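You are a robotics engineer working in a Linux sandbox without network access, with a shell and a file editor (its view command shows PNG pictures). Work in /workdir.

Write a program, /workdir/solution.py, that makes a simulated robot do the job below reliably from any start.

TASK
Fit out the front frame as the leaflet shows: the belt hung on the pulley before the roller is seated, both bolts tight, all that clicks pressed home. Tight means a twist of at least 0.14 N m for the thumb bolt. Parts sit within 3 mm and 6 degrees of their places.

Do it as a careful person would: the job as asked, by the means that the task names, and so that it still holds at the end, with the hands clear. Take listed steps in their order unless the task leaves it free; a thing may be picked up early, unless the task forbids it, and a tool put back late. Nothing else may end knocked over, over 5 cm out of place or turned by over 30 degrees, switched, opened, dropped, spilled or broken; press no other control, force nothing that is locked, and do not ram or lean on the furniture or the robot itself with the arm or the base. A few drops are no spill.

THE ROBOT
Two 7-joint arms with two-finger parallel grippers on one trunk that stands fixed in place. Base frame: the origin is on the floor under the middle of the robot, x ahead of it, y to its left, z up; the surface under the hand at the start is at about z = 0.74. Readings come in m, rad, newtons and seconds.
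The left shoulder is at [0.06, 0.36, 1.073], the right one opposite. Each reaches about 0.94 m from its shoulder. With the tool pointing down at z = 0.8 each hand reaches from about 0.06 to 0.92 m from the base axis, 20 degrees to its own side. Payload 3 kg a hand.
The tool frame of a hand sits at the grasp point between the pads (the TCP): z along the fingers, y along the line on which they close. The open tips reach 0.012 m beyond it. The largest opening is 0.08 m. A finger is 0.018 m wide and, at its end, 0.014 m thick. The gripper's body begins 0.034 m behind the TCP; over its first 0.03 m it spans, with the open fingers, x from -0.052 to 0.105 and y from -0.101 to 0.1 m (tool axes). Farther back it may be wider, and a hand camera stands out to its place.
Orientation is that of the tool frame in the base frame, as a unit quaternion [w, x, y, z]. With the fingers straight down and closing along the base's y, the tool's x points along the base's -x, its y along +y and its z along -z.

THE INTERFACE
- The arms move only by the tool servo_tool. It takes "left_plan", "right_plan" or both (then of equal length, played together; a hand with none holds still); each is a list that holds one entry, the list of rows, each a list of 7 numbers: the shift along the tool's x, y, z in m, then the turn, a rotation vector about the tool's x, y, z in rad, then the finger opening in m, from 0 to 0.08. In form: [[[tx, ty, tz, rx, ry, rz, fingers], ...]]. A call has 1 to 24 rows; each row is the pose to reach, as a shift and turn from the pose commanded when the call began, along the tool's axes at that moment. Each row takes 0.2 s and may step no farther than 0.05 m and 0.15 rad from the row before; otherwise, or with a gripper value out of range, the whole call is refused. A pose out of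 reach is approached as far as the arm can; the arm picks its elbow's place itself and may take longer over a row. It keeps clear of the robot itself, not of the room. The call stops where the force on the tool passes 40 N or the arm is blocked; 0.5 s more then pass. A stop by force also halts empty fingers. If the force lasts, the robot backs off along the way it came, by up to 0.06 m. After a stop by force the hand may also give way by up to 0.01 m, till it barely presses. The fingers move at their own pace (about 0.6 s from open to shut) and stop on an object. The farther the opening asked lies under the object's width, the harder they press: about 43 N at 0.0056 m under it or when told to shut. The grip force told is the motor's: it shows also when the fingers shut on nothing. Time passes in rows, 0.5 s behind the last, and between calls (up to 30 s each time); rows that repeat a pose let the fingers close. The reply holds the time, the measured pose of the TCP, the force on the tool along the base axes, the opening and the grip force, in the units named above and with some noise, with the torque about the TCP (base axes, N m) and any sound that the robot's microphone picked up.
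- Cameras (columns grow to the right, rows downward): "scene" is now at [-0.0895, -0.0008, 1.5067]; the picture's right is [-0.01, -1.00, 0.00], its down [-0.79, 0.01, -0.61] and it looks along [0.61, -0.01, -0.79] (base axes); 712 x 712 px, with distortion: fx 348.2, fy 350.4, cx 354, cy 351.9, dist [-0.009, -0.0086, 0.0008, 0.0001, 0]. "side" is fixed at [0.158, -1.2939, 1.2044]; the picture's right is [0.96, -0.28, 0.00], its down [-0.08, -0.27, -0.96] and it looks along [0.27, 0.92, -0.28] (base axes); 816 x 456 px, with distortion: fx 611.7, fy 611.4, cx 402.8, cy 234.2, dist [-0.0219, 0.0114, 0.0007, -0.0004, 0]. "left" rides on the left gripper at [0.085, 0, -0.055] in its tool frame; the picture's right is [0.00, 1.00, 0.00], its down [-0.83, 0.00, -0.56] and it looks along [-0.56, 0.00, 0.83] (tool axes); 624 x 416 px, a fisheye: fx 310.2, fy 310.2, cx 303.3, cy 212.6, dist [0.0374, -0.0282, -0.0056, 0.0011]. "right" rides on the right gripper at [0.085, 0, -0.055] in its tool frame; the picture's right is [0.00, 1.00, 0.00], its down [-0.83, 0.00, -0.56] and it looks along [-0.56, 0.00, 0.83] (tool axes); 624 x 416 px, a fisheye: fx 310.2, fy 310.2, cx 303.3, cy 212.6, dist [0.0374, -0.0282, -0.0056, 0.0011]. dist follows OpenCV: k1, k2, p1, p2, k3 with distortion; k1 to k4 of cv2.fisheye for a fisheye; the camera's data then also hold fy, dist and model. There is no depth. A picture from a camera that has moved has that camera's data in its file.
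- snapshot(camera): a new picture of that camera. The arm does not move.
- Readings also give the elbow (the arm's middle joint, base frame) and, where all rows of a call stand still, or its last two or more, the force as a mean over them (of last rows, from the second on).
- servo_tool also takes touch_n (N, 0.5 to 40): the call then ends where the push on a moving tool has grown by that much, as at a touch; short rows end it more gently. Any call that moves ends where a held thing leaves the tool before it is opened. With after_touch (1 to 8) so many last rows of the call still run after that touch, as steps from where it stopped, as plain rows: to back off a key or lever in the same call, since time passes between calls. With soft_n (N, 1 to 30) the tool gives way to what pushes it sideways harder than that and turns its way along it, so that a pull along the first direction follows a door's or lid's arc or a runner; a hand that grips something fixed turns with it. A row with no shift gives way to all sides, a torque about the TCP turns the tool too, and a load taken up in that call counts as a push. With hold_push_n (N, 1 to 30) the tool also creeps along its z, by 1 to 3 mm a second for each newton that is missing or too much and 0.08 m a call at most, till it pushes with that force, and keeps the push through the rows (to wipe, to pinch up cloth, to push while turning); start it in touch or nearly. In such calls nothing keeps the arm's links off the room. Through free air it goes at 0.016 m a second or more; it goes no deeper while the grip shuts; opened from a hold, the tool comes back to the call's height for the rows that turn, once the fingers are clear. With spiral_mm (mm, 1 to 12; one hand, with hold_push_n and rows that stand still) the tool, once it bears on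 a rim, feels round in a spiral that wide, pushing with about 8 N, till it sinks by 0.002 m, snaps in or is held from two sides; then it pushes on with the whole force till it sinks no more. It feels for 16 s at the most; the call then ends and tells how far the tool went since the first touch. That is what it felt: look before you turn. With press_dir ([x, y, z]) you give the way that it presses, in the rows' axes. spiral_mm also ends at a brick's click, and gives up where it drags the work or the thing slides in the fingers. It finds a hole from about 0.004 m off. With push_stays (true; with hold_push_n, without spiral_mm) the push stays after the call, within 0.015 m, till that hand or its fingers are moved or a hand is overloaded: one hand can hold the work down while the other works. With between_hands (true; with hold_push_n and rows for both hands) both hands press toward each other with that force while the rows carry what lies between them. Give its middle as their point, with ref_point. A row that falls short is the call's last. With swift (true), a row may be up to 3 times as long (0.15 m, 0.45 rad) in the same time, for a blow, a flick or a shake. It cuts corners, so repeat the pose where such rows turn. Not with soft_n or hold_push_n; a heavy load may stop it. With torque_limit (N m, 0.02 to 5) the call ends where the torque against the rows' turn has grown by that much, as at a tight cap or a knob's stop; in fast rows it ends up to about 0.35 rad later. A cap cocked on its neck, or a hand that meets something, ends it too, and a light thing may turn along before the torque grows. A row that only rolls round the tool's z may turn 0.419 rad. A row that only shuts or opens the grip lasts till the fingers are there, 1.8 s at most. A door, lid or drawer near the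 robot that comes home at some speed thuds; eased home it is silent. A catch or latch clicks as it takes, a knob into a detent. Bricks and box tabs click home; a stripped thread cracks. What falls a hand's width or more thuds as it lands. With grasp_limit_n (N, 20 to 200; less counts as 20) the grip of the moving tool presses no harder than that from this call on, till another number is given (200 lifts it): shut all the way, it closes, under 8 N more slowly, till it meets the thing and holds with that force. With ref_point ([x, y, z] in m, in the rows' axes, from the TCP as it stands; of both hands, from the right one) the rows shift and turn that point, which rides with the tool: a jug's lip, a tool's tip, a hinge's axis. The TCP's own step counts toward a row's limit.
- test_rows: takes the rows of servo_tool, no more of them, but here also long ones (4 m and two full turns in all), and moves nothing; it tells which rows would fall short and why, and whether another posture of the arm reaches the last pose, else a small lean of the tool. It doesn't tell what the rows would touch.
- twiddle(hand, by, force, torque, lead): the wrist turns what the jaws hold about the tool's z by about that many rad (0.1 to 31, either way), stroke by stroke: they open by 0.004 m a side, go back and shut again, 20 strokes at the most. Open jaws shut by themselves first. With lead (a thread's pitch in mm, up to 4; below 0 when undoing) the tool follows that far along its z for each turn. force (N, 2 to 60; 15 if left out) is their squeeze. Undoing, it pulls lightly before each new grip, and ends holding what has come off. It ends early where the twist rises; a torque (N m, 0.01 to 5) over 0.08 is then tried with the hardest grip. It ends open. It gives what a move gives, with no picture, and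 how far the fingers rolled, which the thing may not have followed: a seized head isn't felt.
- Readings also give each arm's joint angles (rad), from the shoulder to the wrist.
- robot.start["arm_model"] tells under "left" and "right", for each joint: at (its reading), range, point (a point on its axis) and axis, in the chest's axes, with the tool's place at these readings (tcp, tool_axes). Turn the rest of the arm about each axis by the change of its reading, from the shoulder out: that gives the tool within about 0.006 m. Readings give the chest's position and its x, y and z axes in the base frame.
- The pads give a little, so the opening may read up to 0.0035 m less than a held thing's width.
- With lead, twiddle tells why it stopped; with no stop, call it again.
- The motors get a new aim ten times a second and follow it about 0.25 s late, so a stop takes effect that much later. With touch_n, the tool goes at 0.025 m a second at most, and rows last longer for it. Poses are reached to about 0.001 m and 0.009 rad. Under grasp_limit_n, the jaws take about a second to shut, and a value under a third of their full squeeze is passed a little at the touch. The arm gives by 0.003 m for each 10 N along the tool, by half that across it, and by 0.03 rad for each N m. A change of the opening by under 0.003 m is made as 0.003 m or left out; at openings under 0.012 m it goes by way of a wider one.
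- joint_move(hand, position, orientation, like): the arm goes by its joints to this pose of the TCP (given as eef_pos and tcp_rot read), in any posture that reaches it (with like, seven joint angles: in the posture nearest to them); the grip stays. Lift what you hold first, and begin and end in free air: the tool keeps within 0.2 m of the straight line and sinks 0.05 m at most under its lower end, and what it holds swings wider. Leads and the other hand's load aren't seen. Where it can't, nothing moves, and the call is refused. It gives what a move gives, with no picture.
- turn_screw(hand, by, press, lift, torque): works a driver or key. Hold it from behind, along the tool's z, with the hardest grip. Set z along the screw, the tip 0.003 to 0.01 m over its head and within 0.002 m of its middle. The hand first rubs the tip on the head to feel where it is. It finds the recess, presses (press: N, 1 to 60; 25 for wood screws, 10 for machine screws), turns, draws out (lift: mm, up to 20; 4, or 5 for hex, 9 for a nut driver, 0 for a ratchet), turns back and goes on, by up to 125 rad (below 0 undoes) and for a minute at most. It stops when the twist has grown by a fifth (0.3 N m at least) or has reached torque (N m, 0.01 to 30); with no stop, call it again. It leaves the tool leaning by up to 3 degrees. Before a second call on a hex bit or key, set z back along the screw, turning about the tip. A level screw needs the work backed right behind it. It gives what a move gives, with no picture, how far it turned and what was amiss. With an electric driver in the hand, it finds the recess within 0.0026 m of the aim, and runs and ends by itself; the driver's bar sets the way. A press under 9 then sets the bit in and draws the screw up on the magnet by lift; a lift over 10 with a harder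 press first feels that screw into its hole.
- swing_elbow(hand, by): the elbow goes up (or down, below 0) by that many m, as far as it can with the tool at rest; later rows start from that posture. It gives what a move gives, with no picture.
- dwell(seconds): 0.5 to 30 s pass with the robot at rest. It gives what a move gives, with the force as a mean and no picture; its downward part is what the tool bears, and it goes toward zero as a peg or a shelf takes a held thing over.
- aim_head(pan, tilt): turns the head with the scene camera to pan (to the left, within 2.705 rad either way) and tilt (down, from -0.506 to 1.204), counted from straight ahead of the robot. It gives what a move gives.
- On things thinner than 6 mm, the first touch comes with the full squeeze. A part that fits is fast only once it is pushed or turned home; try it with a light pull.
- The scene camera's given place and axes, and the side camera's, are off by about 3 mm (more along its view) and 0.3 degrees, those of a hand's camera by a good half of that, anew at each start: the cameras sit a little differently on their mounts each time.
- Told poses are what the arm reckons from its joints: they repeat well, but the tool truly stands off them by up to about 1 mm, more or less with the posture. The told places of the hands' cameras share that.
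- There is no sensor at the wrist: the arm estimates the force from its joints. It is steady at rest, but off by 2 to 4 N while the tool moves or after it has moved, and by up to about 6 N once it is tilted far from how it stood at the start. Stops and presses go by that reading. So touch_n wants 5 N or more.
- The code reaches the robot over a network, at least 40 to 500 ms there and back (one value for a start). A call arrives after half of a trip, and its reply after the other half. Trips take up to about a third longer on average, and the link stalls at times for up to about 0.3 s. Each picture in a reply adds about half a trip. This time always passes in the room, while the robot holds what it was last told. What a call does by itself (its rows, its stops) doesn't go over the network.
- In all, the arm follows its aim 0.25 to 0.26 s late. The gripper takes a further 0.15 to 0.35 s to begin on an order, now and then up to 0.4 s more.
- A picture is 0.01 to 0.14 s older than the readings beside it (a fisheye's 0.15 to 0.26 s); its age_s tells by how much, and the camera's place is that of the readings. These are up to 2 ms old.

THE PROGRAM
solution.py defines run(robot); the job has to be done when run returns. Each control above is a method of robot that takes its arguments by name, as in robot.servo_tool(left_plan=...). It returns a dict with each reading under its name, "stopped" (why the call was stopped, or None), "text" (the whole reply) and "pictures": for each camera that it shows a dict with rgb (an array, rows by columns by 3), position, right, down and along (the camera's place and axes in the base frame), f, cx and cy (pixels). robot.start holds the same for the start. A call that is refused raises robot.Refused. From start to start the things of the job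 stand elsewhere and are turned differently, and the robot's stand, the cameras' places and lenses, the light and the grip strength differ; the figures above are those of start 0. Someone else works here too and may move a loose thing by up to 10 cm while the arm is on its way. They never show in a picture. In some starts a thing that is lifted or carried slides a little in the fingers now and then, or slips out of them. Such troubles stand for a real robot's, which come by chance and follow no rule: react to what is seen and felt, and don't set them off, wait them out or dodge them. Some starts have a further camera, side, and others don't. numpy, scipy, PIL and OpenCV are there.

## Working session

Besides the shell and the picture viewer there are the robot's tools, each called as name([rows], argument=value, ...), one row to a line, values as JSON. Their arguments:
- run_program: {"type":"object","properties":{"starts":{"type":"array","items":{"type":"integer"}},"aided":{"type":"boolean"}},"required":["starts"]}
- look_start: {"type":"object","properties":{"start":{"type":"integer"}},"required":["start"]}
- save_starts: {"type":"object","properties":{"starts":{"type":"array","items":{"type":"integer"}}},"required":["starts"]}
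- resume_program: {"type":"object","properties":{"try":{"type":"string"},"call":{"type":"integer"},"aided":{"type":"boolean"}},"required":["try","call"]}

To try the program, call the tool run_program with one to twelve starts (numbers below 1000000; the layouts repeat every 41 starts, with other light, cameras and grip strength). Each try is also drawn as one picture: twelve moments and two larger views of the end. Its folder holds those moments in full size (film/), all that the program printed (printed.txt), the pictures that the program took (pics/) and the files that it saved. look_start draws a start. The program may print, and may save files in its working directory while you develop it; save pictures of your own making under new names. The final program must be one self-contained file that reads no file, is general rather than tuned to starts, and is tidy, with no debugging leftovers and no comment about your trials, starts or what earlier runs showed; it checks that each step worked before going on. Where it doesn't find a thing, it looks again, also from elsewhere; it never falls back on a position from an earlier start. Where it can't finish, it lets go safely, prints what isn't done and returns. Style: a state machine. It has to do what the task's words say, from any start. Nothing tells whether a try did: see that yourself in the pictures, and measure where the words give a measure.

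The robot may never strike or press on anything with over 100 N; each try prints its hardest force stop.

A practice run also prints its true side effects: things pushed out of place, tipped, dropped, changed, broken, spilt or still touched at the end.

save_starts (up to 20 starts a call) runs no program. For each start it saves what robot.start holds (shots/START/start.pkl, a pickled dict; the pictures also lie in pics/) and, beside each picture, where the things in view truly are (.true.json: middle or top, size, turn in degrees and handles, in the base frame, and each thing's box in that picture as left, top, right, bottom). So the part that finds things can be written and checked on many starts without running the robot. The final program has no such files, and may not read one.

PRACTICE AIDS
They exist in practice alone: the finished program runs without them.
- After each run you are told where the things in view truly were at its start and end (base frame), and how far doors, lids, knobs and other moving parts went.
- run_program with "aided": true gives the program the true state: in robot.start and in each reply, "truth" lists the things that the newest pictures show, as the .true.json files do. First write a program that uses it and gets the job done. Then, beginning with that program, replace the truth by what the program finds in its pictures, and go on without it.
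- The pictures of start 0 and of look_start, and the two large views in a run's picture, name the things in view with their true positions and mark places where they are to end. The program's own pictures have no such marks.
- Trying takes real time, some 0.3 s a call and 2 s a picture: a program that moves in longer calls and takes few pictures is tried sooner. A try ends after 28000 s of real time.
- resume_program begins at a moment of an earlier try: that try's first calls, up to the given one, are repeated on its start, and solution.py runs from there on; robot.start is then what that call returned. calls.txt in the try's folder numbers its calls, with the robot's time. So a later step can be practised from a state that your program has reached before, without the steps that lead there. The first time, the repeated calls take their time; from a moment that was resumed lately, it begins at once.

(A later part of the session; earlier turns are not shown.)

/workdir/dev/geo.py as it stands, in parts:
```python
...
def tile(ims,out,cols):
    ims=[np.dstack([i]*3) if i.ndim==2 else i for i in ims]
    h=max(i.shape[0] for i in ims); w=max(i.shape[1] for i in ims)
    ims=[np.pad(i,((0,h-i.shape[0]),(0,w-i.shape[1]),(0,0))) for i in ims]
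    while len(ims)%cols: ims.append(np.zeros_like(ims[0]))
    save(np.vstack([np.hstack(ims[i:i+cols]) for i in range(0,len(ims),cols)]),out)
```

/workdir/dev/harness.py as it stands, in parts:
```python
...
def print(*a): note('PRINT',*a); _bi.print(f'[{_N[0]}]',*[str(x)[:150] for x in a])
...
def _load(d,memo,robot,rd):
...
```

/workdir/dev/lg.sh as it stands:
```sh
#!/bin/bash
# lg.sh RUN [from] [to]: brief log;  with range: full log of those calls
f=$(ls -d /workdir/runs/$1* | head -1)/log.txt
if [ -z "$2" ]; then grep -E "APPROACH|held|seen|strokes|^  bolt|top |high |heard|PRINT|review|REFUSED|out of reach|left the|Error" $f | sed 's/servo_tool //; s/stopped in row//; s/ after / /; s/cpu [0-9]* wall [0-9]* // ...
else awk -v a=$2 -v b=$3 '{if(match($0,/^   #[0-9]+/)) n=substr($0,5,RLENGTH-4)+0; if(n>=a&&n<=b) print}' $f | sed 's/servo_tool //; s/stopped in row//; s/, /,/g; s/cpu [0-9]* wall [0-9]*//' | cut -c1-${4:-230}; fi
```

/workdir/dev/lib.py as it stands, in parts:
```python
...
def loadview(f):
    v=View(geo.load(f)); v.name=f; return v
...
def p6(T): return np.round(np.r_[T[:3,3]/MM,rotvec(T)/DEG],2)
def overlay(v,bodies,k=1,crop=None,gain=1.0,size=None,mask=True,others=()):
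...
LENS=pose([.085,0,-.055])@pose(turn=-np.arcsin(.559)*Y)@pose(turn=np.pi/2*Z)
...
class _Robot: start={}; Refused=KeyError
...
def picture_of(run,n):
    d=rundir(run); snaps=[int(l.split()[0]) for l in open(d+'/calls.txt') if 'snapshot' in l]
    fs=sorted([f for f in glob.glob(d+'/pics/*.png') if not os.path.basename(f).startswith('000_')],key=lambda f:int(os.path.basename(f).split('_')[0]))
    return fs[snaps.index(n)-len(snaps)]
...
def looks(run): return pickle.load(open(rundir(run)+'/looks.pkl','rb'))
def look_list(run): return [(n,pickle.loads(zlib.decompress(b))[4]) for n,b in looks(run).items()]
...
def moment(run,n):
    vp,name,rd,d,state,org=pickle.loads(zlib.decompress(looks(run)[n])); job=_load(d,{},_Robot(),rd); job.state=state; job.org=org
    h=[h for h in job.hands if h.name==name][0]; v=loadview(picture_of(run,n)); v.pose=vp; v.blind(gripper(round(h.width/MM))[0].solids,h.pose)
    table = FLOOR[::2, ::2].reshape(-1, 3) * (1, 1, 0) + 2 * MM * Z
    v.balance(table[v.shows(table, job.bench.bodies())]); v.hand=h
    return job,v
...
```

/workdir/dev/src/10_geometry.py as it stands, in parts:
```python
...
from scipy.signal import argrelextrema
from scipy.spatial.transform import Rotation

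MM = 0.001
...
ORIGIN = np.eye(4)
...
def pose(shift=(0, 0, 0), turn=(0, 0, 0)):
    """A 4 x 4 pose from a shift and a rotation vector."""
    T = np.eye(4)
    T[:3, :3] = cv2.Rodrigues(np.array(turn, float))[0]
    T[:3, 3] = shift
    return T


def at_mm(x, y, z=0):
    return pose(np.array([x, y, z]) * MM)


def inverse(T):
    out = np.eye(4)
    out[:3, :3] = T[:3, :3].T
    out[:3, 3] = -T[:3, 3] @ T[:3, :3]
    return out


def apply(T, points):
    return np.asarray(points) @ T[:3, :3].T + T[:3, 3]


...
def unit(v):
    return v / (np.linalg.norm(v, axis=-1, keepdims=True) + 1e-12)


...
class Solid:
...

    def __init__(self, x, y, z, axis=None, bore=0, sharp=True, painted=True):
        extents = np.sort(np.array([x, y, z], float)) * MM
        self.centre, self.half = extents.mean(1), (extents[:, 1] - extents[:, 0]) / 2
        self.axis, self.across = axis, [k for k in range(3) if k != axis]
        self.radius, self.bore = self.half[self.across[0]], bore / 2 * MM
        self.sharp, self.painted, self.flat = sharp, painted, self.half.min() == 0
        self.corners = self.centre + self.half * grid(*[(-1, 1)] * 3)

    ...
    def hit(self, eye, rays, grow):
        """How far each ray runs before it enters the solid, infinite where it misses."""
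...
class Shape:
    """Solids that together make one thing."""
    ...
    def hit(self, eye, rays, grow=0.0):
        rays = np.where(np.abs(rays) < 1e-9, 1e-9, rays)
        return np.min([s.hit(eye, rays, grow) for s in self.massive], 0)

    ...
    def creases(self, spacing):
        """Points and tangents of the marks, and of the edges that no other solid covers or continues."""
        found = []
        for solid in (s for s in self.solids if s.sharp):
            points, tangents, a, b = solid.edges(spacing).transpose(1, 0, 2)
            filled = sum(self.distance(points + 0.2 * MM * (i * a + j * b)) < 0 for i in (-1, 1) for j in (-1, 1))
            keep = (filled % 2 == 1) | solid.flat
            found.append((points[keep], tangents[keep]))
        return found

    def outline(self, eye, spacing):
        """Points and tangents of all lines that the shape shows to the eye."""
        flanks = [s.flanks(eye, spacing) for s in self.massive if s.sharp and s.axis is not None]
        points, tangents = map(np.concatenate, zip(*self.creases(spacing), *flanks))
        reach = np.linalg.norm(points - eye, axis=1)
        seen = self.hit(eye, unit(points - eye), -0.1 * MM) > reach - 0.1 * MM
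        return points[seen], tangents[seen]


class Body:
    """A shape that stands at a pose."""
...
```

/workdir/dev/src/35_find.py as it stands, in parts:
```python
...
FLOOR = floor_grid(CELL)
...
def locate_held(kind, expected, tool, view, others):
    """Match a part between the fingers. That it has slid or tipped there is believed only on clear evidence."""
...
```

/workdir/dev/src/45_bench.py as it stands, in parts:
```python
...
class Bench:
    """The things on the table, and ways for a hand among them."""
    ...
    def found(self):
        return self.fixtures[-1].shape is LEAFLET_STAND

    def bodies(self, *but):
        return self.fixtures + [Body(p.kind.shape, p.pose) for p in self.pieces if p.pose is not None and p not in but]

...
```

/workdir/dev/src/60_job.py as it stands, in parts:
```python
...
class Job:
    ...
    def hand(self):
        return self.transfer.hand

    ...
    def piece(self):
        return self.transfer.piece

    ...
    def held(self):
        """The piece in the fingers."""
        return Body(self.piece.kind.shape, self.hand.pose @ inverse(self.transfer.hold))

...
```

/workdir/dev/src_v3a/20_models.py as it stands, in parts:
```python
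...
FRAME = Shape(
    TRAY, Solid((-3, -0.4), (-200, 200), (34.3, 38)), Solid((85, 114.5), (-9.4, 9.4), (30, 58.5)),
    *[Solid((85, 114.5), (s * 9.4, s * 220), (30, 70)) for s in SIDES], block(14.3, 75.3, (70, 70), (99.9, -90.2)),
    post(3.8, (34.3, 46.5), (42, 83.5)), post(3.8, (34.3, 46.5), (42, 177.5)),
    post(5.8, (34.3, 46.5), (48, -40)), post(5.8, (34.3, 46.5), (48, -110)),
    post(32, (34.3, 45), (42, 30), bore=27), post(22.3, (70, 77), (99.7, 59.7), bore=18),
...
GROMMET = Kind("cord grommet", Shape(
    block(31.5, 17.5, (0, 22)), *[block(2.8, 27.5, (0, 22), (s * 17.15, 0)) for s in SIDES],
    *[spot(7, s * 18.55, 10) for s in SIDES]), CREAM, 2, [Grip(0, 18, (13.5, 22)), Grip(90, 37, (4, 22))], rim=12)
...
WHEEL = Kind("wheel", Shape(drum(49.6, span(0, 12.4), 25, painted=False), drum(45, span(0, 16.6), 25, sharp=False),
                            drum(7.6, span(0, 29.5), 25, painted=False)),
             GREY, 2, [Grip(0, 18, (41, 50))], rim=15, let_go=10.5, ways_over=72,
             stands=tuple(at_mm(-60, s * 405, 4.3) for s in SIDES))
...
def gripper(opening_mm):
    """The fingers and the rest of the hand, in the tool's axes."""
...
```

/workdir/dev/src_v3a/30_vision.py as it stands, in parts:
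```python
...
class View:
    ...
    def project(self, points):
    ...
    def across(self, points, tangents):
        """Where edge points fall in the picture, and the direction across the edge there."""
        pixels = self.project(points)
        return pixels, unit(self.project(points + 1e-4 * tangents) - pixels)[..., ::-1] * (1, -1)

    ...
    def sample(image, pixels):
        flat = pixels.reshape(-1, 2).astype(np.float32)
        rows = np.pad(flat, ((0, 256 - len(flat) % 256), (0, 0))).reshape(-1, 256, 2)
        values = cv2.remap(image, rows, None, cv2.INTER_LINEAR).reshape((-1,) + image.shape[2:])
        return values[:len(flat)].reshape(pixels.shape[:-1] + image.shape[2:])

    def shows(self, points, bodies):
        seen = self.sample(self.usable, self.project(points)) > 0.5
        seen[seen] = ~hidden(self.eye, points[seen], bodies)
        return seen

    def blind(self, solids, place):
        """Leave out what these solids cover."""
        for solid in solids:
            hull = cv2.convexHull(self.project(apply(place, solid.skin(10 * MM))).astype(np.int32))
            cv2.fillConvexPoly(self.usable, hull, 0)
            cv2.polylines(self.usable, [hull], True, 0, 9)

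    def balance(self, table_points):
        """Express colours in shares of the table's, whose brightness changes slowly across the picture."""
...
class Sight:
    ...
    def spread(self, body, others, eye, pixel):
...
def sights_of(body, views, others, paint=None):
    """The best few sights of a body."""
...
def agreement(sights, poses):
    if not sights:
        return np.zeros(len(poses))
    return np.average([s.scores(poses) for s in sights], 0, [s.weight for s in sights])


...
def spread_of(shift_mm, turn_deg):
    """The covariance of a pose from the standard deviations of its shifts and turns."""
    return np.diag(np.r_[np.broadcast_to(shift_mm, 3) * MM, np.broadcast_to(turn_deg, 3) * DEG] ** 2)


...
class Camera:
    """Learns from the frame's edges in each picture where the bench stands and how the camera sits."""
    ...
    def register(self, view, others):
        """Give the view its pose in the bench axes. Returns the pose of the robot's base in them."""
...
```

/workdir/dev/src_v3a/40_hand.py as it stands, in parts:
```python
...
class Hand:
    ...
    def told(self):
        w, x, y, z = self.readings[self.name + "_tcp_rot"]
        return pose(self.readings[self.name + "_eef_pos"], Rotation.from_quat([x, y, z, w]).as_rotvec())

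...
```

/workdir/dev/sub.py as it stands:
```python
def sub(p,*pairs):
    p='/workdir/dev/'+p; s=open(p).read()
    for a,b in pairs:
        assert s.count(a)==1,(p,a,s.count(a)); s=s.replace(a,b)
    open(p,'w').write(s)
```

```bash
cd /workdir/dev; export OMP_NUM_THREADS=1; ./lg.sh 020_start5 1172 1182 200 | grep -v "^==" ; cat >> lib.py <<'EOF'
def raw_view(run,n,org=(.5,-.015,.74),w=80,bodies=()):
    v=loadview(picture_of(run,n)); B=Bench().bodies()+list(bodies); cam=Camera(pose(org),spread_of((1.5,1.5,3),.2)); cam.spread[:6,:6]=spread_of(1,.05)
    v.blind(gripper(w)[0].solids,v.told@inverse(LENS)); cam.register(v,B[1:])
    table = FLOOR[::2, ::2].reshape(-1, 3) * (1, 1, 0) + 2 * MM * Z
    v.balance(table[v.shows(table,B)]); return v
EOF
grep snapshot ../runs/020_start5/calls.txt | awk '$1>1140&&$1<1245{printf "%s ",$1}'
```

```text
   #1172 test_rows left rows=20 every row is in reach
   #1173 left rows=24 t=2998 p=[32.8,136.7,153.0] F=[0,0,0] w=80.0 g=0 
   #1174 left rows=10 t=3001 p=[-74.0,-10.3,85.7] F=[0,1,0] w=80.0 g=0 
   #1175 snapshot left  
      TRUE cord grommet [-74.0,-10.0,11.0] yaw -30.00 tilt 0 [0.74,0.762]
  seen [0.3,-0.6,-0.1,0.0,-0.0,-0.0] 1.42 1.00
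   #1176 left rows=20 touch_n=8 t=3006 p=[-73.6,-11.0,15.8] F=[0,-1,0] w=49.0 g=0 
   #1177 left rows=6 t=3008 p=[-73.6,-11.2,16.1] F=[0,-2,0] w=35.3 g=38 
   #1178 left rows=6 t=3010 p=[-73.7,-10.8,40.6] F=[1,-1,-1] w=35.3 g=38 
   #1179 left rows=24 t=3016 p=[99.3,-0.1,118.3] F=[0,0,-1] w=35.3 g=38 
   #1180 left rows=4 t=3017 p=[99.2,0.3,98.6] F=[-2,-1,-2] w=35.3 g=38 
   #1181 snapshot left  
      TRUE cord grommet [99.0,-3.0,93.0] yaw 90.00 tilt 0 [0.822,0.844]
held 0.41 [-1.2,-0.3,-0.3] 1.32 [-5.0,1.2,0.8] 1.32 [-5.0,1.2,0.8]
   #1182 left rows=4 t=3019 p=[100.3,4.7,92.2] F=[-1,-1,0] w=35.3 g=38 grep: ../runs/020_start5/calls.txt: No such file or directory
```

```bash
cd /workdir/dev; export OMP_NUM_THREADS=1; python - <<'EOF'
from sub import sub
sub('lib.py',("snaps=[int(l.split()[0]) for l in open(d+'/calls.txt') if 'snapshot' in l]","snaps=[int(l.split()[0][1:]) for l in open(d+'/log.txt') if l.startswith('   #') and 'snapshot' in l]"))
EOF
./lg.sh 020_start5 1112 1250 200 | grep -E -A2 "snapshot" | grep -B2 -E "^held|seen" | grep -v "^--" | cut -c1-120; ls ../runs/020_start5/pics | grep -c png; grep -c snapshot ../runs/020_start5/log.txt
```

```text
   #1114 snapshot right  
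      TRUE cord grommet [-145.0,230.0,11.0] yaw -34.00 tilt 0 [0.74,0.762]
  seen [0.1,-0.0,-0.0,0.0,0.0,0.2] 1.81 1.00
   #1119 snapshot right  
      TRUE cord grommet [-171.0,328.0,36.0] yaw 0.00 tilt 0 [0.764,0.787]
held 1.84 [0.1,-0.1,-0.1] 2.11 [-1.7,2.1,-0.4] 2.13 [2.6,-1.9,-13.4]
   #1124 snapshot right  
      TRUE cord grommet [-172.0,327.0,35.0] yaw 30.00 tilt 0 [0.764,0.786]
held 1.75 [0.6,0.1,-0.6] 2.12 [-2.3,2.9,-0.1] 2.12 [-2.3,2.9,-0.1]
   #1144 snapshot right  
      TRUE cord grommet [-172.0,328.0,11.0] yaw 31.00 tilt 0 [0.74,0.762]
  seen [0.1,0.1,-0.0,0.0,0.0,0.1] 1.28 1.00
   #1150 snapshot right  
      TRUE cord grommet [100.0,0.0,90.0] yaw -90.00 tilt 0 [0.819,0.842]
held 1.31 [1.4,0.2,-0.5] 2.06 [-2.5,4.3,0.1] 2.06 [-2.5,4.3,0.1]
   #1156 snapshot right  
      TRUE cord grommet [-73.0,-10.0,36.0] yaw -30.00 tilt 0 [0.765,0.787]
held 1.47 [0.7,0.2,0.6] 1.44 [0.9,0.1,0.4] 1.46 [1.2,1.8,-9.7]
   #1175 snapshot left  
      TRUE cord grommet [-74.0,-10.0,11.0] yaw -30.00 tilt 0 [0.74,0.762]
  seen [0.3,-0.6,-0.1,0.0,-0.0,-0.0] 1.42 1.00
   #1181 snapshot left  
      TRUE cord grommet [99.0,-3.0,93.0] yaw 90.00 tilt 0 [0.822,0.844]
held 0.41 [-1.2,-0.3,-0.3] 1.32 [-5.0,1.2,0.8] 1.32 [-5.0,1.2,0.8]
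   #1206 snapshot right  
      TRUE cord grommet [99.0,2.0,74.0] yaw 90.00 tilt 35 [0.797,0.831]
  seen [0.3,0.0,-0.1,0.0,-0.1,-0.1] 1.72 1.00
   #1211 snapshot right  
      TRUE cord grommet [102.0,1.0,93.0] yaw 90.00 tilt 1 [0.822,0.845]
held 1.51 [-0.4,0.2,-0.9] 1.83 [-2.1,2.2,0.2] 1.83 [-2.1,2.2,0.2]
   #1217 snapshot right  
      TRUE cord grommet [-75.0,-10.0,36.0] yaw 150.00 tilt 1 [0.765,0.787]
held 1.42 [-0.0,-0.1,0.7] 1.43 [-0.0,-0.0,0.7] 1.43 [-0.0,-0.0,0.7]
   #1236 snapshot left  
      TRUE cord grommet [-75.0,-10.0,11.0] yaw 150.00 tilt 0 [0.74,0.762]
  seen [0.5,-0.6,-0.1,-0.0,0.0,-0.1] 1.36 1.00
   #1242 snapshot left  
      TRUE cord grommet [98.0,-2.0,94.0] yaw -90.00 tilt 0 [0.822,0.845]
held 0.73 [-1.3,-0.2,-0.2] 1.35 [-5.3,1.8,-0.3] 1.35 [-5.3,1.8,-0.3]
   #1248 snapshot left  
      TRUE cord grommet [-71.0,-14.0,37.0] yaw 150.00 tilt 1 [0.765,0.788]
held 1.06 [1.4,0.1,0.4] 1.25 [3.4,-1.0,0.2] 1.25 [3.4,-1.0,0.2]
298
294
```

```bash
cd /workdir/dev; export OMP_NUM_THREADS=1; ./lg.sh 020_start5 1145 1153 160 | grep "#"|grep -v ==; cat > a.py <<'EOF'
from lib import *
import lib; lib.note=lambda *a:0
I=[]
for n,c in ((1150,(100,0,90)),(1181,(99,-3,93)),(1242,(98,-2,94))):
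    b=Body(GROMMET.shape,at_mm(c[0],c[1],c[2]-11)); v=raw_view('020_start5',n,w=35,bodies=[b]); print(n,p6(v.dbg[1]),v.frame_score)
    I+=[overlay(v,[],3,b.centre,1,(520,420)),overlay(v,[b,Body(FRAME,ORIGIN)],3,b.centre,1,(520,420))]
tile(I[::2]+I[1::2],'/tmp/o.png',3)
EOF
python a.py
```

```text
   #1145 right rows=19 touch_n=8 t=2912 p=[-172.2,328.1,15.8] F=[0,2,0] w=48.8 g=0 
   #1146 right rows=6 t=2915 p=[-172.2,328.1,15.9] F=[0,2,1] w=35.0 g=38 
   #1147 right rows=6 t=2916 p=[-171.8,328.1,40.5] F=[1,1,-1] w=35.1 g=38 
   #1148 right rows=24 t=2922 p=[62.2,81.6,118.1] F=[0,2,1] w=35.1 g=38 
   #1149 right rows=8 t=2924 p=[99.4,-0.2,98.0] F=[0,1,0] w=35.1 g=38 
   #1150 snapshot right  
   #1151 right rows=4 t=2926 p=[99.2,-2.8,92.0] F=[1,2,0] w=35.1 g=38 
   #1152 right rows=12 touch_n=8 t=2928 p=[98.9,-2.4,88.9] F=[0,1,1] w=35.1 g=38  5 (right hand): TOUCH
   #1153 right rows=8 hold_push_n=12 spiral_mm=4 t=2945 p=[95.0,0.1,88.4] F=[1,-4,7] w=35.1 g=38 the right tool went since the first touch: [-0.0037,0.0029,-0.0
1150 [ 1.27  2.02 -2.63 -0.12  0.09 -0.4 ] 1.5736987448760826
1181 [ 0.45 -2.69  0.83 -0.14  0.18  0.1 ] 1.4476324459910295
1242 [ 0.65 -2.52  0.98 -0.13  0.19  0.12] 1.4571151997995677
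```

View /tmp/o.png

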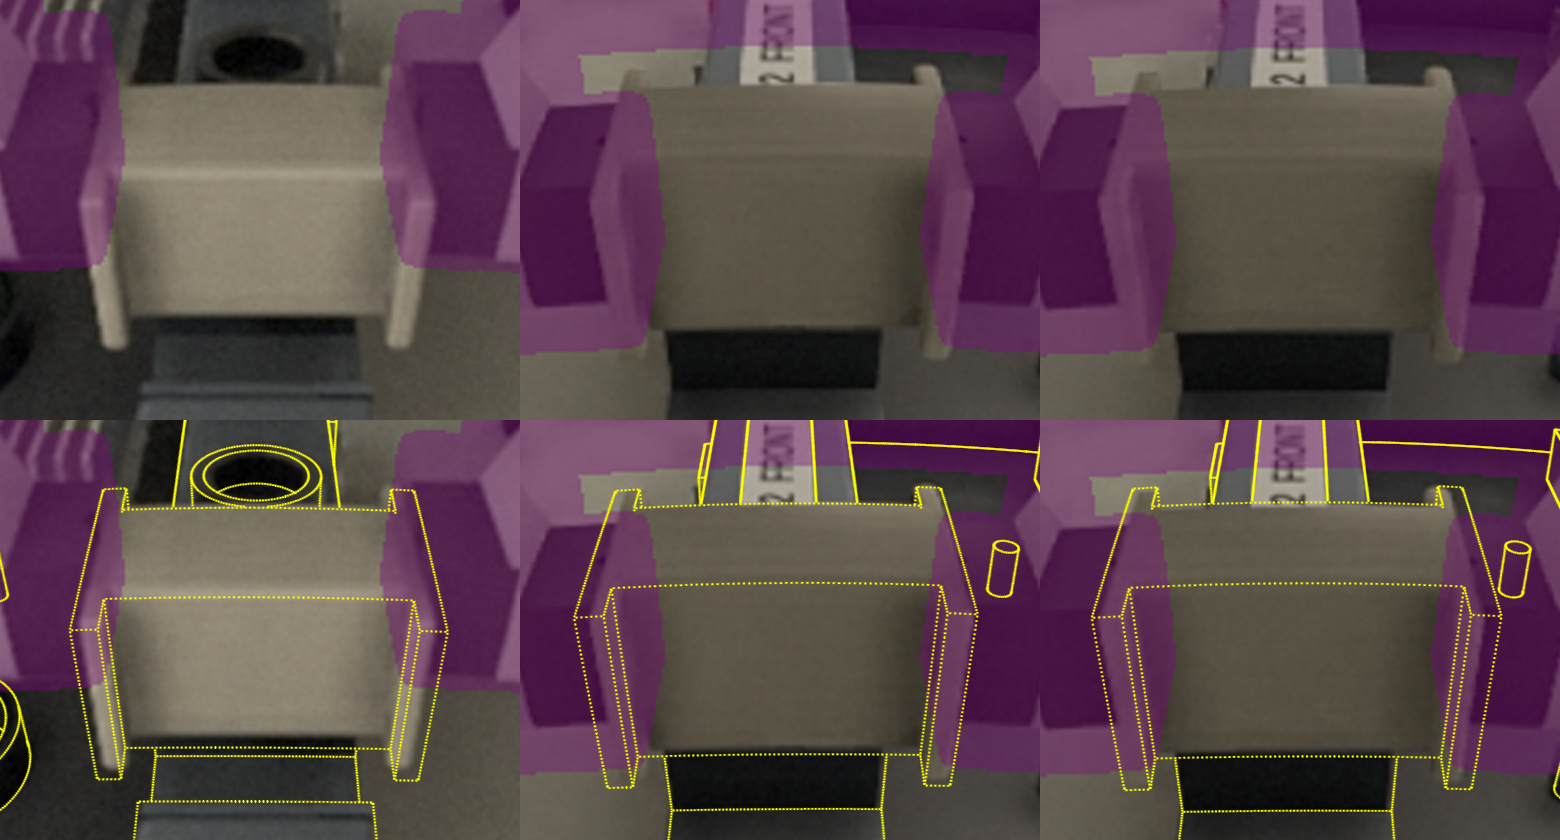

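```bash
cd /workdir/dev; export OMP_NUM_THREADS=1; cat > a.py <<'EOF'
from lib import *
import lib; lib.note=lambda *a:0
for n,c,p in ((1144,(-172,328,11),None),(1150,(100,0,90),(99.4,-.2,98)),(1175,(-74,-10,11),(-74,-10.3,85.7)),(1181,(99,-3,93),(99.2,.3,98.6)),(1236,(-75,-10,11),None),(1242,(98,-2,94),None)):
    v=loadview(picture_of('020_start5',n)); T=inverse(pose((.5,-.015,.74)))@v.told@inverse(LENS)
    print(n,'told tool',T[:3,3]/MM,'believed',p,'x axis',T[:3,0],'part in tool',apply(inverse(T),np.array(c)*MM)/MM)
EOF
python a.py; grep -c registered ../runs/020_start5/log.txt; awk '{if(match($0,/^   #[0-9]+/)) {n=substr($0,5,RLENGTH-4)+0; c=$3}; if($1=="registered") print n,c,$0}' ../runs/020_start5/log.txt | cut -c1-120 | head -40
```

```text
1144 told tool [-171.33  328.94   87.96] believed None x axis [ 0.86  0.51 -0.  ] part in tool [-0.82  0.24 76.97]
1150 told tool [100.66   1.25 100.98] believed (99.4, -0.2, 98) x axis [-0. -1. -0.] part in tool [ 1.3   0.64 10.98]
1175 told tool [-74.74 -13.68  84.34] believed (-74, -10.3, 85.7) x axis [ 0.87 -0.5  -0.  ] part in tool [-1.08 -3.63 73.34]
1181 told tool [98.26 -3.47 96.99] believed (99.2, 0.3, 98.6) x axis [ 0.    1.   -0.01] part in tool [0.51 0.74 3.98]
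1236 told tool [-75.35 -12.67  84.62] believed None x axis [ 0.87 -0.5  -0.  ] part in tool [-0.67 -2.64 73.62]
1242 told tool [98.42 -3.3  97.26] believed None x axis [-0.    1.   -0.01] part in tool [ 1.31 -0.41  3.25]
54
6 left   registered [3.9, -6.4, 0.2, 0.0, -0.0, 0.4] score 1.77 points 684
10 right   registered [3.0, -6.2, -4.0, -0.1, -0.0, 0.2] score 1.70 points 416
14 left   registered [0.5, -2.3, 0.9, -0.1, 0.0, -0.1] score 1.67 points 848
28 right   registered [-0.0, 0.0, -0.0, 0.0, 0.0, 0.0] score 0.00 points 0
48 left   registered [-0.0, -0.0, -0.0, 0.0, 0.0, 0.0] score 0.00 points 0
106 right   registered [-2.8, -1.2, 1.1, -0.1, 0.0, -0.0] score 1.58 points 190
178 right   registered [-0.0, 0.0, -0.0, 0.0, 0.0, 0.0] score 0.00 points 0
239 right   registered [-0.0, -0.0, -0.0, 0.0, 0.0, 0.0] score 0.00 points 0
248 right   registered [-0.0, -0.0, -0.0, 0.0, 0.0, 0.0] score 0.00 points 0
281 right   registered [-0.0, -0.0, -0.0, 0.0, 0.0, 0.0] score 0.00 points 0
308 right   registered [0.0, 0.0, 0.0, 0.0, 0.0, 0.0] score 0.00 points 0
316 right   registered [0.0, 0.0, 0.0, 0.0, 0.0, 0.0] score 0.00 points 0
323 right   registered [-0.0, 0.0, 0.0, 0.0, 0.0, 0.0] score 0.00 points 0
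333 right   registered [0.0, -0.0, -0.0, 0.0, 0.0, 0.0] score 0.00 points 0
352 right   registered [-0.0, 0.0, 0.0, 0.0, 0.0, 0.0] score 0.00 points 0
360 right   registered [-0.0, -0.0, -0.0, 0.0, 0.0, 0.0] score 0.00 points 0
367 right   registered [0.0, 0.0, 0.0, 0.0, 0.0, 0.0] score 0.00 points 0
396 right   registered [-0.0, 0.0, 0.0, 0.0, 0.0, 0.0] score 0.00 points 0
404 right   registered [-0.0, 0.0, 0.0, 0.0, 0.0, 0.0] score 0.00 points 0
418 right   registered [0.0, -0.0, -0.0, 0.0, 0.0, 0.0] score 0.00 points 0
426 right   registered [0.0, 0.0, 0.0, 0.0, 0.0, 0.0] score 0.00 points 0
440 right   registered [-0.0, -0.0, -0.0, 0.0, 0.0, 0.0] score 0.00 points 0
448 right   registered [0.0, 0.0, -0.0, 0.0, 0.0, 0.0] score 0.00 points 0
481 right   registered [0.0, 0.0, 0.0, 0.0, 0.0, 0.0] score 0.00 points 0
507 right   registered [0.0, 0.0, 0.0, 0.0, 0.0, 0.0] score 0.00 points 0
515 right   registered [0.0, -0.0, -0.0, 0.0, 0.0, 0.0] score 0.00 points 0
522 right   registered [-0.0, 0.0, 0.0, 0.0, 0.0, 0.0] score 0.00 points 0
532 right   registered [0.0, -0.0, -0.0, 0.0, 0.0, 0.0] score 0.00 points 0
552 right   registered [0.0, 0.0, -0.0, 0.0, 0.0, 0.0] score 0.00 points 0
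560 right   registered [0.0, 0.0, 0.0, 0.0, 0.0, 0.0] score 0.00 points 0
567 right   registered [0.0, 0.0, 0.0, 0.0, 0.0, 0.0] score 0.00 points 0
577 right   registered [0.0, 0.0, -0.0, 0.0, 0.0, 0.0] score 0.00 points 0
596 right   registered [-0.0, 0.0, 0.0, 0.0, 0.0, 0.0] score 0.00 points 0
604 right   registered [-0.0, -0.0, -0.0, 0.0, 0.0, 0.0] score 0.00 points 0
611 right   registered [-0.0, -0.0, -0.0, 0.0, 0.0, 0.0] score 0.00 points 0
621 right   registered [-0.0, -0.0, 0.0, 0.0, 0.0, 0.0] score 0.00 points 0
640 right   registered [0.0, -0.0, -0.0, 0.0, 0.0, 0.0] score 0.00 points 0
649 right   registered [-0.0, -0.0, 0.0, 0.0, 0.0, 0.0] score 0.00 points 0
656 right   registered [-0.0, -0.0, 0.0, 0.0, 0.0, 0.0] score 0.00 points 0
685 right   registered [-0.0, 0.0, 0.0, 0.0, 0.0, 0.0] score 0.00 points 0
```

```bash
cd /workdir/dev; export OMP_NUM_THREADS=1; cat > a.py <<'EOF'
from lib import *
import lib; lib.note=lambda *a:0
for d in sorted(glob.glob('../runs/01[789]*')):
    run=d.split('/')[-1]; L=looks(run); n=max(L)
    vp,name,rd,dd,state,org=pickle.loads(zlib.decompress(L[n])); job=lib._load(dd,{},lib._Robot(),rd)
    print(run,len(L),org*1000,*[f'\n   {h.name[0]} bench {p6(inverse(pose(org))@h.camera.bench)} mount {p6(h.camera.mount)}' for h in job.hands])
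EOF
python a.py; cat t12.py; grep -m3 -E "frame|TRUE" ../runs/020_start5/log.txt
```

```text
017_start1 42 [500. -15. 740.] 
   l bench [-0.23 -1.88 -0.77 -0.01  0.01 -0.11] mount [-0.23  1.94 -1.61 -0.02 -0.07  0.07] 
   r bench [ 0.25  0.55  0.29 -0.05 -0.    0.02] mount [-0.67  0.65 -1.48 -0.   -0.16  0.19]
017_start2 33 [500. -15. 740.] 
   l bench [-1.01 -1.16 -0.99 -0.    0.05  0.01] mount [ 0.96  0.98  0.79 -0.11  0.09 -0.07] 
   r bench [ 0.76  0.09  0.43 -0.01  0.06 -0.  ] mount [ 0.41 -0.38  0.73 -0.1  -0.01 -0.16]
018_start10 76 [500. -15. 740.] 
   l bench [ 0.6   0.81 -0.62 -0.01  0.06  0.02] mount [ 0.3   1.08 -3.12 -0.24  0.22 -0.13] 
   r bench [-0.38  0.    0.35 -0.02  0.01 -0.02] mount [-0.43  0.22 -0.12  0.06  0.07 -0.12]
018_start11 83 [500. -15. 740.] 
   l bench [ 0.9   0.61 -0.76  0.01  0.06  0.01] mount [-0.55  0.61 -2.5   0.06  0.01 -0.19] 
   r bench [-0.81  0.63  1.14 -0.03  0.04  0.03] mount [ 1.64 -0.5   1.64  0.06  0.08 -0.12]
018_start12 101 [500. -15. 740.] 
   l bench [-1.08 -1.57 -0.02 -0.03  0.07 -0.06] mount [-0.02  0.6  -0.04 -0.01  0.12 -0.14] 
   r bench [ 0.57  0.65  0.77 -0.01  0.07  0.05] mount [-1.26 -0.81  1.46 -0.    0.11 -0.13]
018_start13 199 [600. -15. 740.] 
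   l bench [ 0.03  1.61 -0.37 -0.04  0.03  0.11] mount [ 0.8  -1.14  3.39  0.09  0.01 -0.18] 
   r bench [-0.86  0.08  0.25 -0.02  0.02  0.11] mount [-0.14  0.67  0.35  0.15  0.02 -0.01]
018_start14 99 [500. -15. 740.] 
   l bench [-1.41 -0.27 -0.35 -0.01  0.13 -0.04] mount [ 2.91 -1.25 -1.2  -0.08  0.   -0.09] 
   r bench [ 0.41 -0.32  0.55 -0.04  0.07 -0.01] mount [ 0.13 -1.68  3.39  0.1  -0.02  0.11]
018_start16 80 [500. -15. 740.] 
   l bench [-1.06  0.5  -0.38  0.02 -0.    0.01] mount [-0.37 -0.52  2.3  -0.08  0.14  0.05] 
   r bench [ 0.55 -0.48  0.87  0.    0.08 -0.  ] mount [ 1.78  0.86  0.76 -0.02 -0.16  0.08]
018_start3 81 [500. -15. 740.] 
   l bench [-1.41 -1.13 -0.34 -0.    0.09 -0.03] mount [ 0.74  2.07 -3.    0.13  0.12 -0.02] 
   r bench [ 0.78  0.7   0.1  -0.05  0.05  0.06] mount [-0.67  0.25  3.16  0.14  0.19  0.01]
018_start5 79 [500. -15. 740.] 
   l bench [-0.08 -1.64 -0.11 -0.03  0.07  0.03] mount [-0.71 -1.16 -0.26  0.06 -0.02  0.14] 
   r bench [ 0.77  0.74  0.73 -0.04  0.04  0.02] mount [ 0.36  1.23 -4.86 -0.02  0.12  0.03]
018_start6 67 [500. -15. 740.] 
   l bench [ 0.27 -1.54 -0.2  -0.05  0.04 -0.04] mount [-1.78 -0.12 -0.73 -0.01  0.06  0.07] 
   r bench [ 0.45  0.59  0.74 -0.04  0.02  0.03] mount [ 0.42 -0.41 -3.9  -0.12  0.09  0.09]
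018_start7 87 [500. -15. 740.] 
   l bench [ 1.51 -0.38 -0.4  -0.01  0.02  0.04] mount [-0.21  0.22 -2.06 -0.25 -0.04 -0.02] 
   r bench [-0.05  0.74  1.17  0.02 -0.   -0.02] mount [ 0.57 -0.09  0.08  0.22  0.02 -0.06]
018_start8 97 [500. -15. 740.] 
   l bench [-0.59  1.63 -0.57  0.01  0.15  0.04] mount [ 1.89  1.17  2.06  0.26 -0.12  0.1 ] 
   r bench [-0.75 -0.76  0.86 -0.04  0.09 -0.02] mount [ 0.07  0.23 -2.22  0.05  0.01 -0.09]
018_start9 150 [500. -15. 740.] 
   l bench [ 0.6   0.23 -0.62 -0.01  0.06 -0.  ] mount [-0.16 -0.81  0.06 -0.08 -0.03 -0.35] 
   r bench [-0.31  0.67  1.09 -0.02  0.03 -0.03] mount [ 0.75 -0.39 -0.66  0.06 -0.15  0.07]
019_start18 130 [700. -15. 740.] 
   l bench [-0.33 -0.97 -0.4  -0.03  0.11  0.02] mount [ 1.8   0.02 -0.02 -0.09 -0.05 -0.16] 
   r bench [ 0.24  0.26  0.65 -0.03  0.1   0.  ] mount [ 0.19 -0.71  1.49 -0.01 -0.09  0.18]
019_start3 110 [500. -15. 740.] 
   l bench [-1.22 -1.14 -0.25 -0.01 -0.01 -0.01] mount [ 0.71  1.7  -2.92  0.    0.15  0.  ] 
   r bench [ 0.62  0.93 -0.39 -0.03  0.01  0.12] mount [-0.6   0.1   3.83  0.12  0.2  -0.08]
from lib import *
import collections
import lib; lib.note=lambda *a:0
def one(a):
    run,n=a; job,v=moment(run,n); k=job.piece.kind
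    if job.transfer.aside: return
    t=true_pose(job,k,job.held); m=locate_held(k,job.held,job.hand.pose,v,job.bench.bodies()); ms=locate_held.dbg
    c=lambda T: apply(T,k.shape.centre); sc=' '.join('%.2f'%x.score for x in ms); ch=[x is m for x in ms].index(True); gain=max(ms[1].score,ms[2].score-.2)-ms[0].score
    if t is None or np.linalg.norm(t[0]-c(job.held))>.03: return k.name,f'{run[9:]}#{n}',None,(c(m.pose)-c(job.held))/MM,sc,0,angle_between(m.pose,job.held)/DEG,ch,gain
    return k.name,f'{run[9:]}#{n}',(c(job.held)-t[0])/MM,(c(m.pose)-t[0])/MM,sc,t[2],tilt_of(m.pose)/DEG,ch,gain
from multiprocessing import Pool
jobs=[(os.path.basename(d),n) for d in sorted(glob.glob(f'/workdir/runs/{sys.argv[1]}*')) for n,s in look_list(os.path.basename(d)) if s=='CARRY']
R=[r for r in Pool(2).map(one,jobs) if r]; D=collections.defaultdict(list)
for r in R: D[r[0]].append(r)
for k,v in D.items():
    w=[r for r in v if r[2] is not None]
    if w:
        a,b=np.array([r[2] for r in w]),np.array([r[3] for r in w])
        print(k,len(w),'nominal xy %.1f z %.1f | seen xy %.1f z %.1f'%(np.median(np.hypot(*a.T[:2])),np.median(a[:,2]),np.median(np.hypot(*b.T[:2])),np.median(b[:,2])))
        for r in w:
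            if max(np.abs(r[2]).max(),np.abs(r[3]).max())>2.5 or abs(r[5]-r[6])>3 or r[7] or r[8]>.2: print('    ',r[1],r[2].round(1),r[3].round(1),'%s tilt %d/%.0f ch %d'%r[4:8])
    else: print(k,'shift',*[f'{r[1]}:{np.linalg.norm(r[3]):.1f}/{r[6]:.0f} {r[4]}' for r in v if r[8]>.15])
  frame [498.2, -9.3, 739.9, 0.0, 0.0, 0.0] 1.18
      TRUE finned power module [-190.0, 376.0, 15.0] yaw -92.00 tilt 0 [0.74, 0.77]
      TRUE finned power module [43.0, 127.0, 74.0] yaw -90.00 tilt 0 [0.799, 0.829]
```

```bash
cd /workdir/dev; export OMP_NUM_THREADS=1; cat > t27.py <<'EOF'
"""bias of the free in-hand fit along the view ray, per kind: t27.py RUNS [kinds] [rounding values]"""
from lib import *
import lib,collections; lib.note=lambda *a:0
def setr(k,r):
    for s in k.shape.massive: s.rounded=r*MM
    Shape.creases.cache_clear()
RS=[float(x) for x in sys.argv[3:]] or [None]
def one(a):
    run,n=a; d=pickle.loads(zlib.decompress(looks(run)[n])); job=lib._load(d[3],{},lib._Robot(),d[2]); k=job.piece.kind
    if sys.argv[2]!='all' and k.name.split()[-1] not in sys.argv[2]: return
    job,v=moment(run,n); out=[]; E=job.held.pose; pads=job.hand.pose
    for r in RS:
        if r is not None: setr(k,r)
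        locate_held(k,E,pads,v,job.bench.bodies()); ms=locate_held.dbg; c=apply(E,k.shape.centre); ray=unit(c-v.eye); d=apply(ms[1].pose,k.shape.centre)-c
        out.append((d@ray/MM,np.linalg.norm(d-(d@ray)*ray)/MM,ms[0].score,ms[1].score))
    return k.name+f' w{job.transfer.width/MM:.0f}',out
from multiprocessing import Pool
jobs=[(os.path.basename(d),n) for d in sorted(glob.glob(f'/workdir/runs/{sys.argv[1]}*')) for n,s in look_list(os.path.basename(d)) if s=='CARRY']
D=collections.defaultdict(list)
for r in Pool(2).map(one,jobs):
    if r: D[r[0]].append(r[1])
for k,v in D.items():
    v=np.array(v); v=v[v[:,0,1]<1.8]
    if len(v): print(k,len(v),*[f'| ray {np.median(v[:,i,0]):.1f}±{np.subtract(*np.percentile(v[:,i,0],(84,16)))/2:.1f} sc {np.median(v[:,i,2]):.2f} {np.median(v[:,i,3]):.2f}' for i in range(len(RS))])
EOF
python - <<'EOF'
from sub import sub
sub('src/10_geometry.py',("bore=0, sharp=True, painted=True):","bore=0, rounded=0, sharp=True, painted=True):"),
("        self.radius, self.bore = self.half[self.across[0]], bore / 2 * MM\n","        self.radius, self.bore, self.rounded = self.half[self.across[0]], bore / 2 * MM, rounded * MM\n"),
("            found.append((points[keep], tangents[keep]))","            found.append(((points - 0.29 * solid.rounded * (a + b))[keep], tangents[keep]))"))
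EOF
time timeout 570 python t27.py 018 all 0 1
```

```text
power module w45 2 | ray 2.9±1.5 sc 1.02 1.14 | ray 1.2±1.4 sc 0.96 1.45
power module w44 13 | ray 0.3±0.6 sc 1.86 1.92 | ray -3.9±2.2 sc 2.40 2.44
capacitor w25 10 | ray 0.2±1.5 sc 1.53 1.58 | ray 0.6±2.0 sc 1.74 1.76
motor pad w24 17 | ray -0.4±1.5 sc 1.47 1.51 | ray -4.4±1.9 sc 1.52 1.70
sensor w12 5 | ray 1.2±0.4 sc 1.74 1.70 | ray 4.1±0.0 sc 0.00 0.00
breaker w16 6 | ray 2.1±1.6 sc 1.59 1.58 | ray 4.3±0.3 sc 0.00 0.03
cord grommet w18 5 | ray 1.3±0.9 sc 1.98 2.02 | ray 1.4±3.8 sc 2.42 2.43
wheel w18 11 | ray -0.1±3.3 sc 0.75 0.73 | ray -1.2±2.9 sc 0.68 0.69
hood w63 19 | ray -0.0±0.7 sc 1.40 1.39 | ray 4.2±0.1 sc 0.00 0.00
thumb bolt w24 22 | ray 1.2±1.7 sc 1.44 1.51 | ray 5.1±3.0 sc 1.70 1.91
bumper w28 23 | ray 2.9±1.6 sc 1.16 1.20 | ray 4.3±0.1 sc 0.00 0.00
cushion w26 18 | ray 1.3±0.9 sc 1.78 1.80 | ray 4.2±0.1 sc 0.00 0.00
sensor w16 3 | ray 3.2±1.3 sc 1.78 1.79 | ray -1.5±2.2 sc 1.80 1.84
belt w3 8 | ray -0.4±1.9 sc 1.65 1.68 | ray -1.8±1.3 sc 1.56 1.64
switch w28 5 | ray 0.0±2.0 sc 1.45 1.51 | ray 4.1±0.0 sc 0.00 0.00
cushion w25 1 | ray -0.9±0.0 sc 1.87 1.87 | ray 4.4±0.0 sc 0.00 0.00
real	1m56.444s
user	3m38.966s
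sys	0m1.624s
```

```bash
cd /workdir/dev; export OMP_NUM_THREADS=1; python - <<'EOF'
from sub import sub
sub('src/10_geometry.py',("        seen = self.hit(eye, unit(points - eye), -0.1 * MM) > reach - 0.1 * MM","        seen = self.hit(eye, unit(points - eye), -0.1 * MM - 0.29 * self.massive[0].rounded) > reach - 0.1 * MM"))
EOF
time timeout 570 python t27.py 01[6789] all 0 0.7 1.4
```

```text
power module w44 15 | ray 0.3±0.7 sc 1.86 1.92 | ray -0.7±1.6 sc 1.63 1.72 | ray -1.2±2.2 sc 1.61 1.68
capacitor w25 11 | ray -0.1±1.6 sc 1.53 1.58 | ray -0.5±0.9 sc 1.58 1.59 | ray -1.1±1.4 sc 1.59 1.59
motor pad w24 20 | ray -0.3±1.8 sc 1.47 1.49 | ray -1.7±2.0 sc 1.40 1.50 | ray -2.8±2.8 sc 1.36 1.47
sensor w16 4 | ray 2.2±1.5 sc 1.77 1.78 | ray 0.8±1.1 sc 1.73 1.77 | ray -0.9±1.3 sc 1.60 1.73
breaker w16 7 | ray 1.6±1.3 sc 1.60 1.58 | ray 0.6±2.0 sc 1.50 1.55 | ray -2.7±2.1 sc 1.42 1.52
cord grommet w18 6 | ray 1.2±0.7 sc 1.99 2.04 | ray 0.2±0.8 sc 2.00 2.02 | ray -1.2±1.7 sc 1.94 1.96
power module w45 2 | ray 2.9±1.5 sc 1.02 1.14 | ray -1.9±1.6 sc 0.95 1.01 | ray -2.3±0.6 sc 1.04 1.05
sensor w12 5 | ray 1.2±0.4 sc 1.74 1.70 | ray -0.5±0.7 sc 1.67 1.68 | ray -2.4±0.5 sc 1.55 1.59
wheel w18 11 | ray -0.1±3.3 sc 0.75 0.73 | ray -1.6±1.9 sc 0.75 0.76 | ray -2.8±1.9 sc 0.68 0.66
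hood w63 19 | ray -0.0±0.7 sc 1.40 1.39 | ray -0.9±0.6 sc 1.37 1.36 | ray -1.9±0.8 sc 1.18 1.43
thumb bolt w24 22 | ray 1.2±1.7 sc 1.44 1.51 | ray 0.3±1.8 sc 1.43 1.47 | ray -3.1±2.1 sc 1.27 1.46
bumper w28 23 | ray 2.9±1.6 sc 1.16 1.20 | ray 1.6±3.2 sc 1.19 1.19 | ray -1.4±2.9 sc 1.19 1.25
cushion w26 18 | ray 1.3±0.9 sc 1.78 1.80 | ray -0.7±1.7 sc 1.75 1.80 | ray -3.2±1.1 sc 1.55 1.81
belt w3 8 | ray -0.4±1.9 sc 1.65 1.68 | ray -1.1±1.6 sc 1.65 1.67 | ray -1.5±1.6 sc 1.64 1.66
switch w28 5 | ray 0.0±2.0 sc 1.45 1.51 | ray -3.3±2.3 sc 1.44 1.50 | ray -5.2±1.3 sc 1.38 1.50
cushion w25 1 | ray -0.9±0.0 sc 1.87 1.87 | ray -2.8±0.0 sc 1.77 1.87 | ray -4.5±0.0 sc 1.62 1.86
real	4m15.656s
user	8m14.572s
sys	0m1.883s
```

```bash
cd /workdir/dev; cp src_v3a/10_geometry.py src/10_geometry.py; sed -i 's/^from scipy.spatial/from scipy.signal import argrelextrema\nfrom scipy.spatial/' src/10_geometry.py; cd ../runs; for f in 01[6-9]*/log.txt 020*/log.txt; do awk -v f=${f%%/*} '/^== /{k=$3; if($4!="after") k=$4} /^   #/{if(match($0,/ t=[0-9]+/)){t0=t; t=substr($0,RSTART+3,RLENGTH-3)}} /spiral_mm/{s=$0; sub(/.*first touch: /,"",s); print k, t-t0"s", substr(s,1,95)}' $f; done | sort | sed -E 's/0\.00([0-9])([0-9])/\1.\2/g; s/0\.0([0-9]{2})([0-9])/\1.\2/g; s/ m .*(\(left|\(right) hand\)://; s/ m .*//; s/, /,/g' | awk '{if($1!=k){printf "\n%s:",$1;k=$1}; $1=""; printf "%s;",substr($0,1,34)}'; grep -h -m1 spiral_mm 018_start5/log.txt | cut -c1-500
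```

```text
bolt: 17s [1.6,-2.1,-1.3]; 4s [1.8,-0.4,-15.2] | stopped in ; 6s [-1.2,2.1,-7.2] | stopped in r; 6s [0.6,2.3,-15.4] | stopped in r; 6s [1.9,-1.6,-7.4] | stopped in r;
breaker: 2s [-0.7,0.7,-6.2] | heard: snap ; 3s [-0.1,0.8,-5.4] | stopped in r; 5s [-0.9,0.5,-1.1] | heard: snap ;
bumper: 2s [-1.2,-0.5,-8.3] | stopped in ; 3s [-0.3,1.1,-6.9] | stopped in r; 4s [-1.1,-0.002,-7.8] | stopped i; 4s [0.1,-2.9,-10.5] | heard: snap; 4s [0.001,2.5,-8.8] | stopped in ; 5s [-0.001,3.1,-0.008] | stopped ; 5s [2.6,2.3,-0.008] | stopped in ; 7s [-1.7,2.7,-12.4] | stopped in ; 8s [-0.2,2.1,-1.5] | stopped in r; 8s [-1.1,-1.6,-7.5] | stopped in ; 9s [-0.9,0.003,-9.3] | stopped in;
capacitor: 10s [0.0,0.1,0.1] | stopped in ro;
cushion: 10s [0.3,-0.1,-3.8] | stopped in ; 5s [-0.001,-0.3,-5.6] | stopped i; 6s [-0.5,-0.8,0.2] | stopped in r; 6s [0.7,-0.1,-13.6] | stopped in ; 7s [-0.6,0.1,-1.1] | heard: snap ;
grommet: 17s [-3.7,2.9,-0.2]; 18s [-0.6,0.5,-0.1]; 18s [0.3,-1.7,-0.1]; 4s [1.4,-0.8,-11.9] | stopped in ; 4s [2.1,0.4,-11.6] | stopped in r; 5s [-1.9,0.6,-11.9] | stopped in ; 5s [-0.002,0.3,-11.8] | stopped i; 5s [0.3,-0.7,-12.2] | stopped in ; 5s [1.2,-0.9,-9.2] | stopped in r; 8s [-0.9,-2.8,-0.3] | stopped in ; 9s [-1.4,2.8,-0.9] | stopped in r;
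hood: 17s [-0.8,-0.2,-0.6];
module: 4s [-2.2,1.5,-11.9] | stopped in ;
pad: 3s [0.6,-0.9,-10.6] | stopped in ; 7s [-3.4,-0.4,-11.9] | stopped in;
sensor: 3s [0.0,0.0,-15.3] | stopped in r; 4s [-0.3,0.0,-15.6] | stopped in ; 4s [0.3,0.1,-15.5] | stopped in r; 5s [-0.6,-0.1,-15.9] | stopped in;
switch: 3s [0.7,0.7,-6.1] | heard: snap |; 4s [0.9,0.6,-0.005] | stopped in ; 5s [0.3,0.7,-0.005] | stopped in ; 8s [-0.4,-0.8,-4.6] | stopped in ;   #494 servo_tool left rows=8 hold_push_n=12 spiral_mm=4 t=1361 p=[100.2, 198.8, 85.9] F=[0, -1, 1] w=27.3 g=10 the left tool went since the first touch: [0.0001, -0.0029, -0.0105] | heard: snap | stopped in row 8 (left hand): it sank and bears again, or is held from two sides; the commanded pose is now the measured one
```

```bash
cd /workdir/dev; export OMP_NUM_THREADS=1; cat > a.py <<'EOF'
from lib import *
import lib; lib.note=lambda *a:0
I=[]
for run in ('018_start5','018_start12'):
  seen=set()
  for n,s in look_list(run):
    if s not in('CARRY','APPROACH') or s in seen: continue
    d=pickle.loads(zlib.decompress(looks(run)[n])); job=lib._load(d[3],{},lib._Robot(),d[2])
    if job.piece.kind is not WHEEL: continue
    seen.add(s); job,v=moment(run,n); b=job.held if s=='CARRY' else Body(WHEEL.shape,job.piece.pose); k=2 if s=='CARRY' else 3
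    S=sights_of(b,[v],job.bench.bodies(job.piece),WHEEL.paint); S0=sights_of(b,[v],job.bench.bodies(job.piece))
    print(run,n,s,agreement(S,[b.pose]),agreement(S0,[b.pose])/2.5,np.percentile(v.sample(v.shades,v.project(apply(b.pose,S[0].inside))),(10,50,90),axis=0).round(2).tolist())
    I+=[overlay(v,[],k,b.centre,1.2,(380,380)),overlay(v,[b],k,b.centre,1.2,(380,380))]
tile(I,'/tmp/o.png',4)
EOF
python a.py
```

```text
018_start5 209 APPROACH [1.06] [0.57] [[0.72, 0.72, 0.77], [0.79, 0.79, 0.85], [0.86, 0.87, 0.93]]
018_start5 214 CARRY [0.19] [0.15] [[0.51, 0.5, 0.53], [0.96, 0.97, 1.03], [1.13, 1.13, 1.21]]
018_start12 164 APPROACH [0.87] [0.32] [[0.68, 0.68, 0.71], [0.77, 0.77, 0.83], [0.85, 0.85, 0.9]]
018_start12 169 CARRY [0.55] [0.54] [[0.61, 0.62, 0.69], [0.91, 0.92, 1.0], [1.09, 1.09, 1.19]]
```

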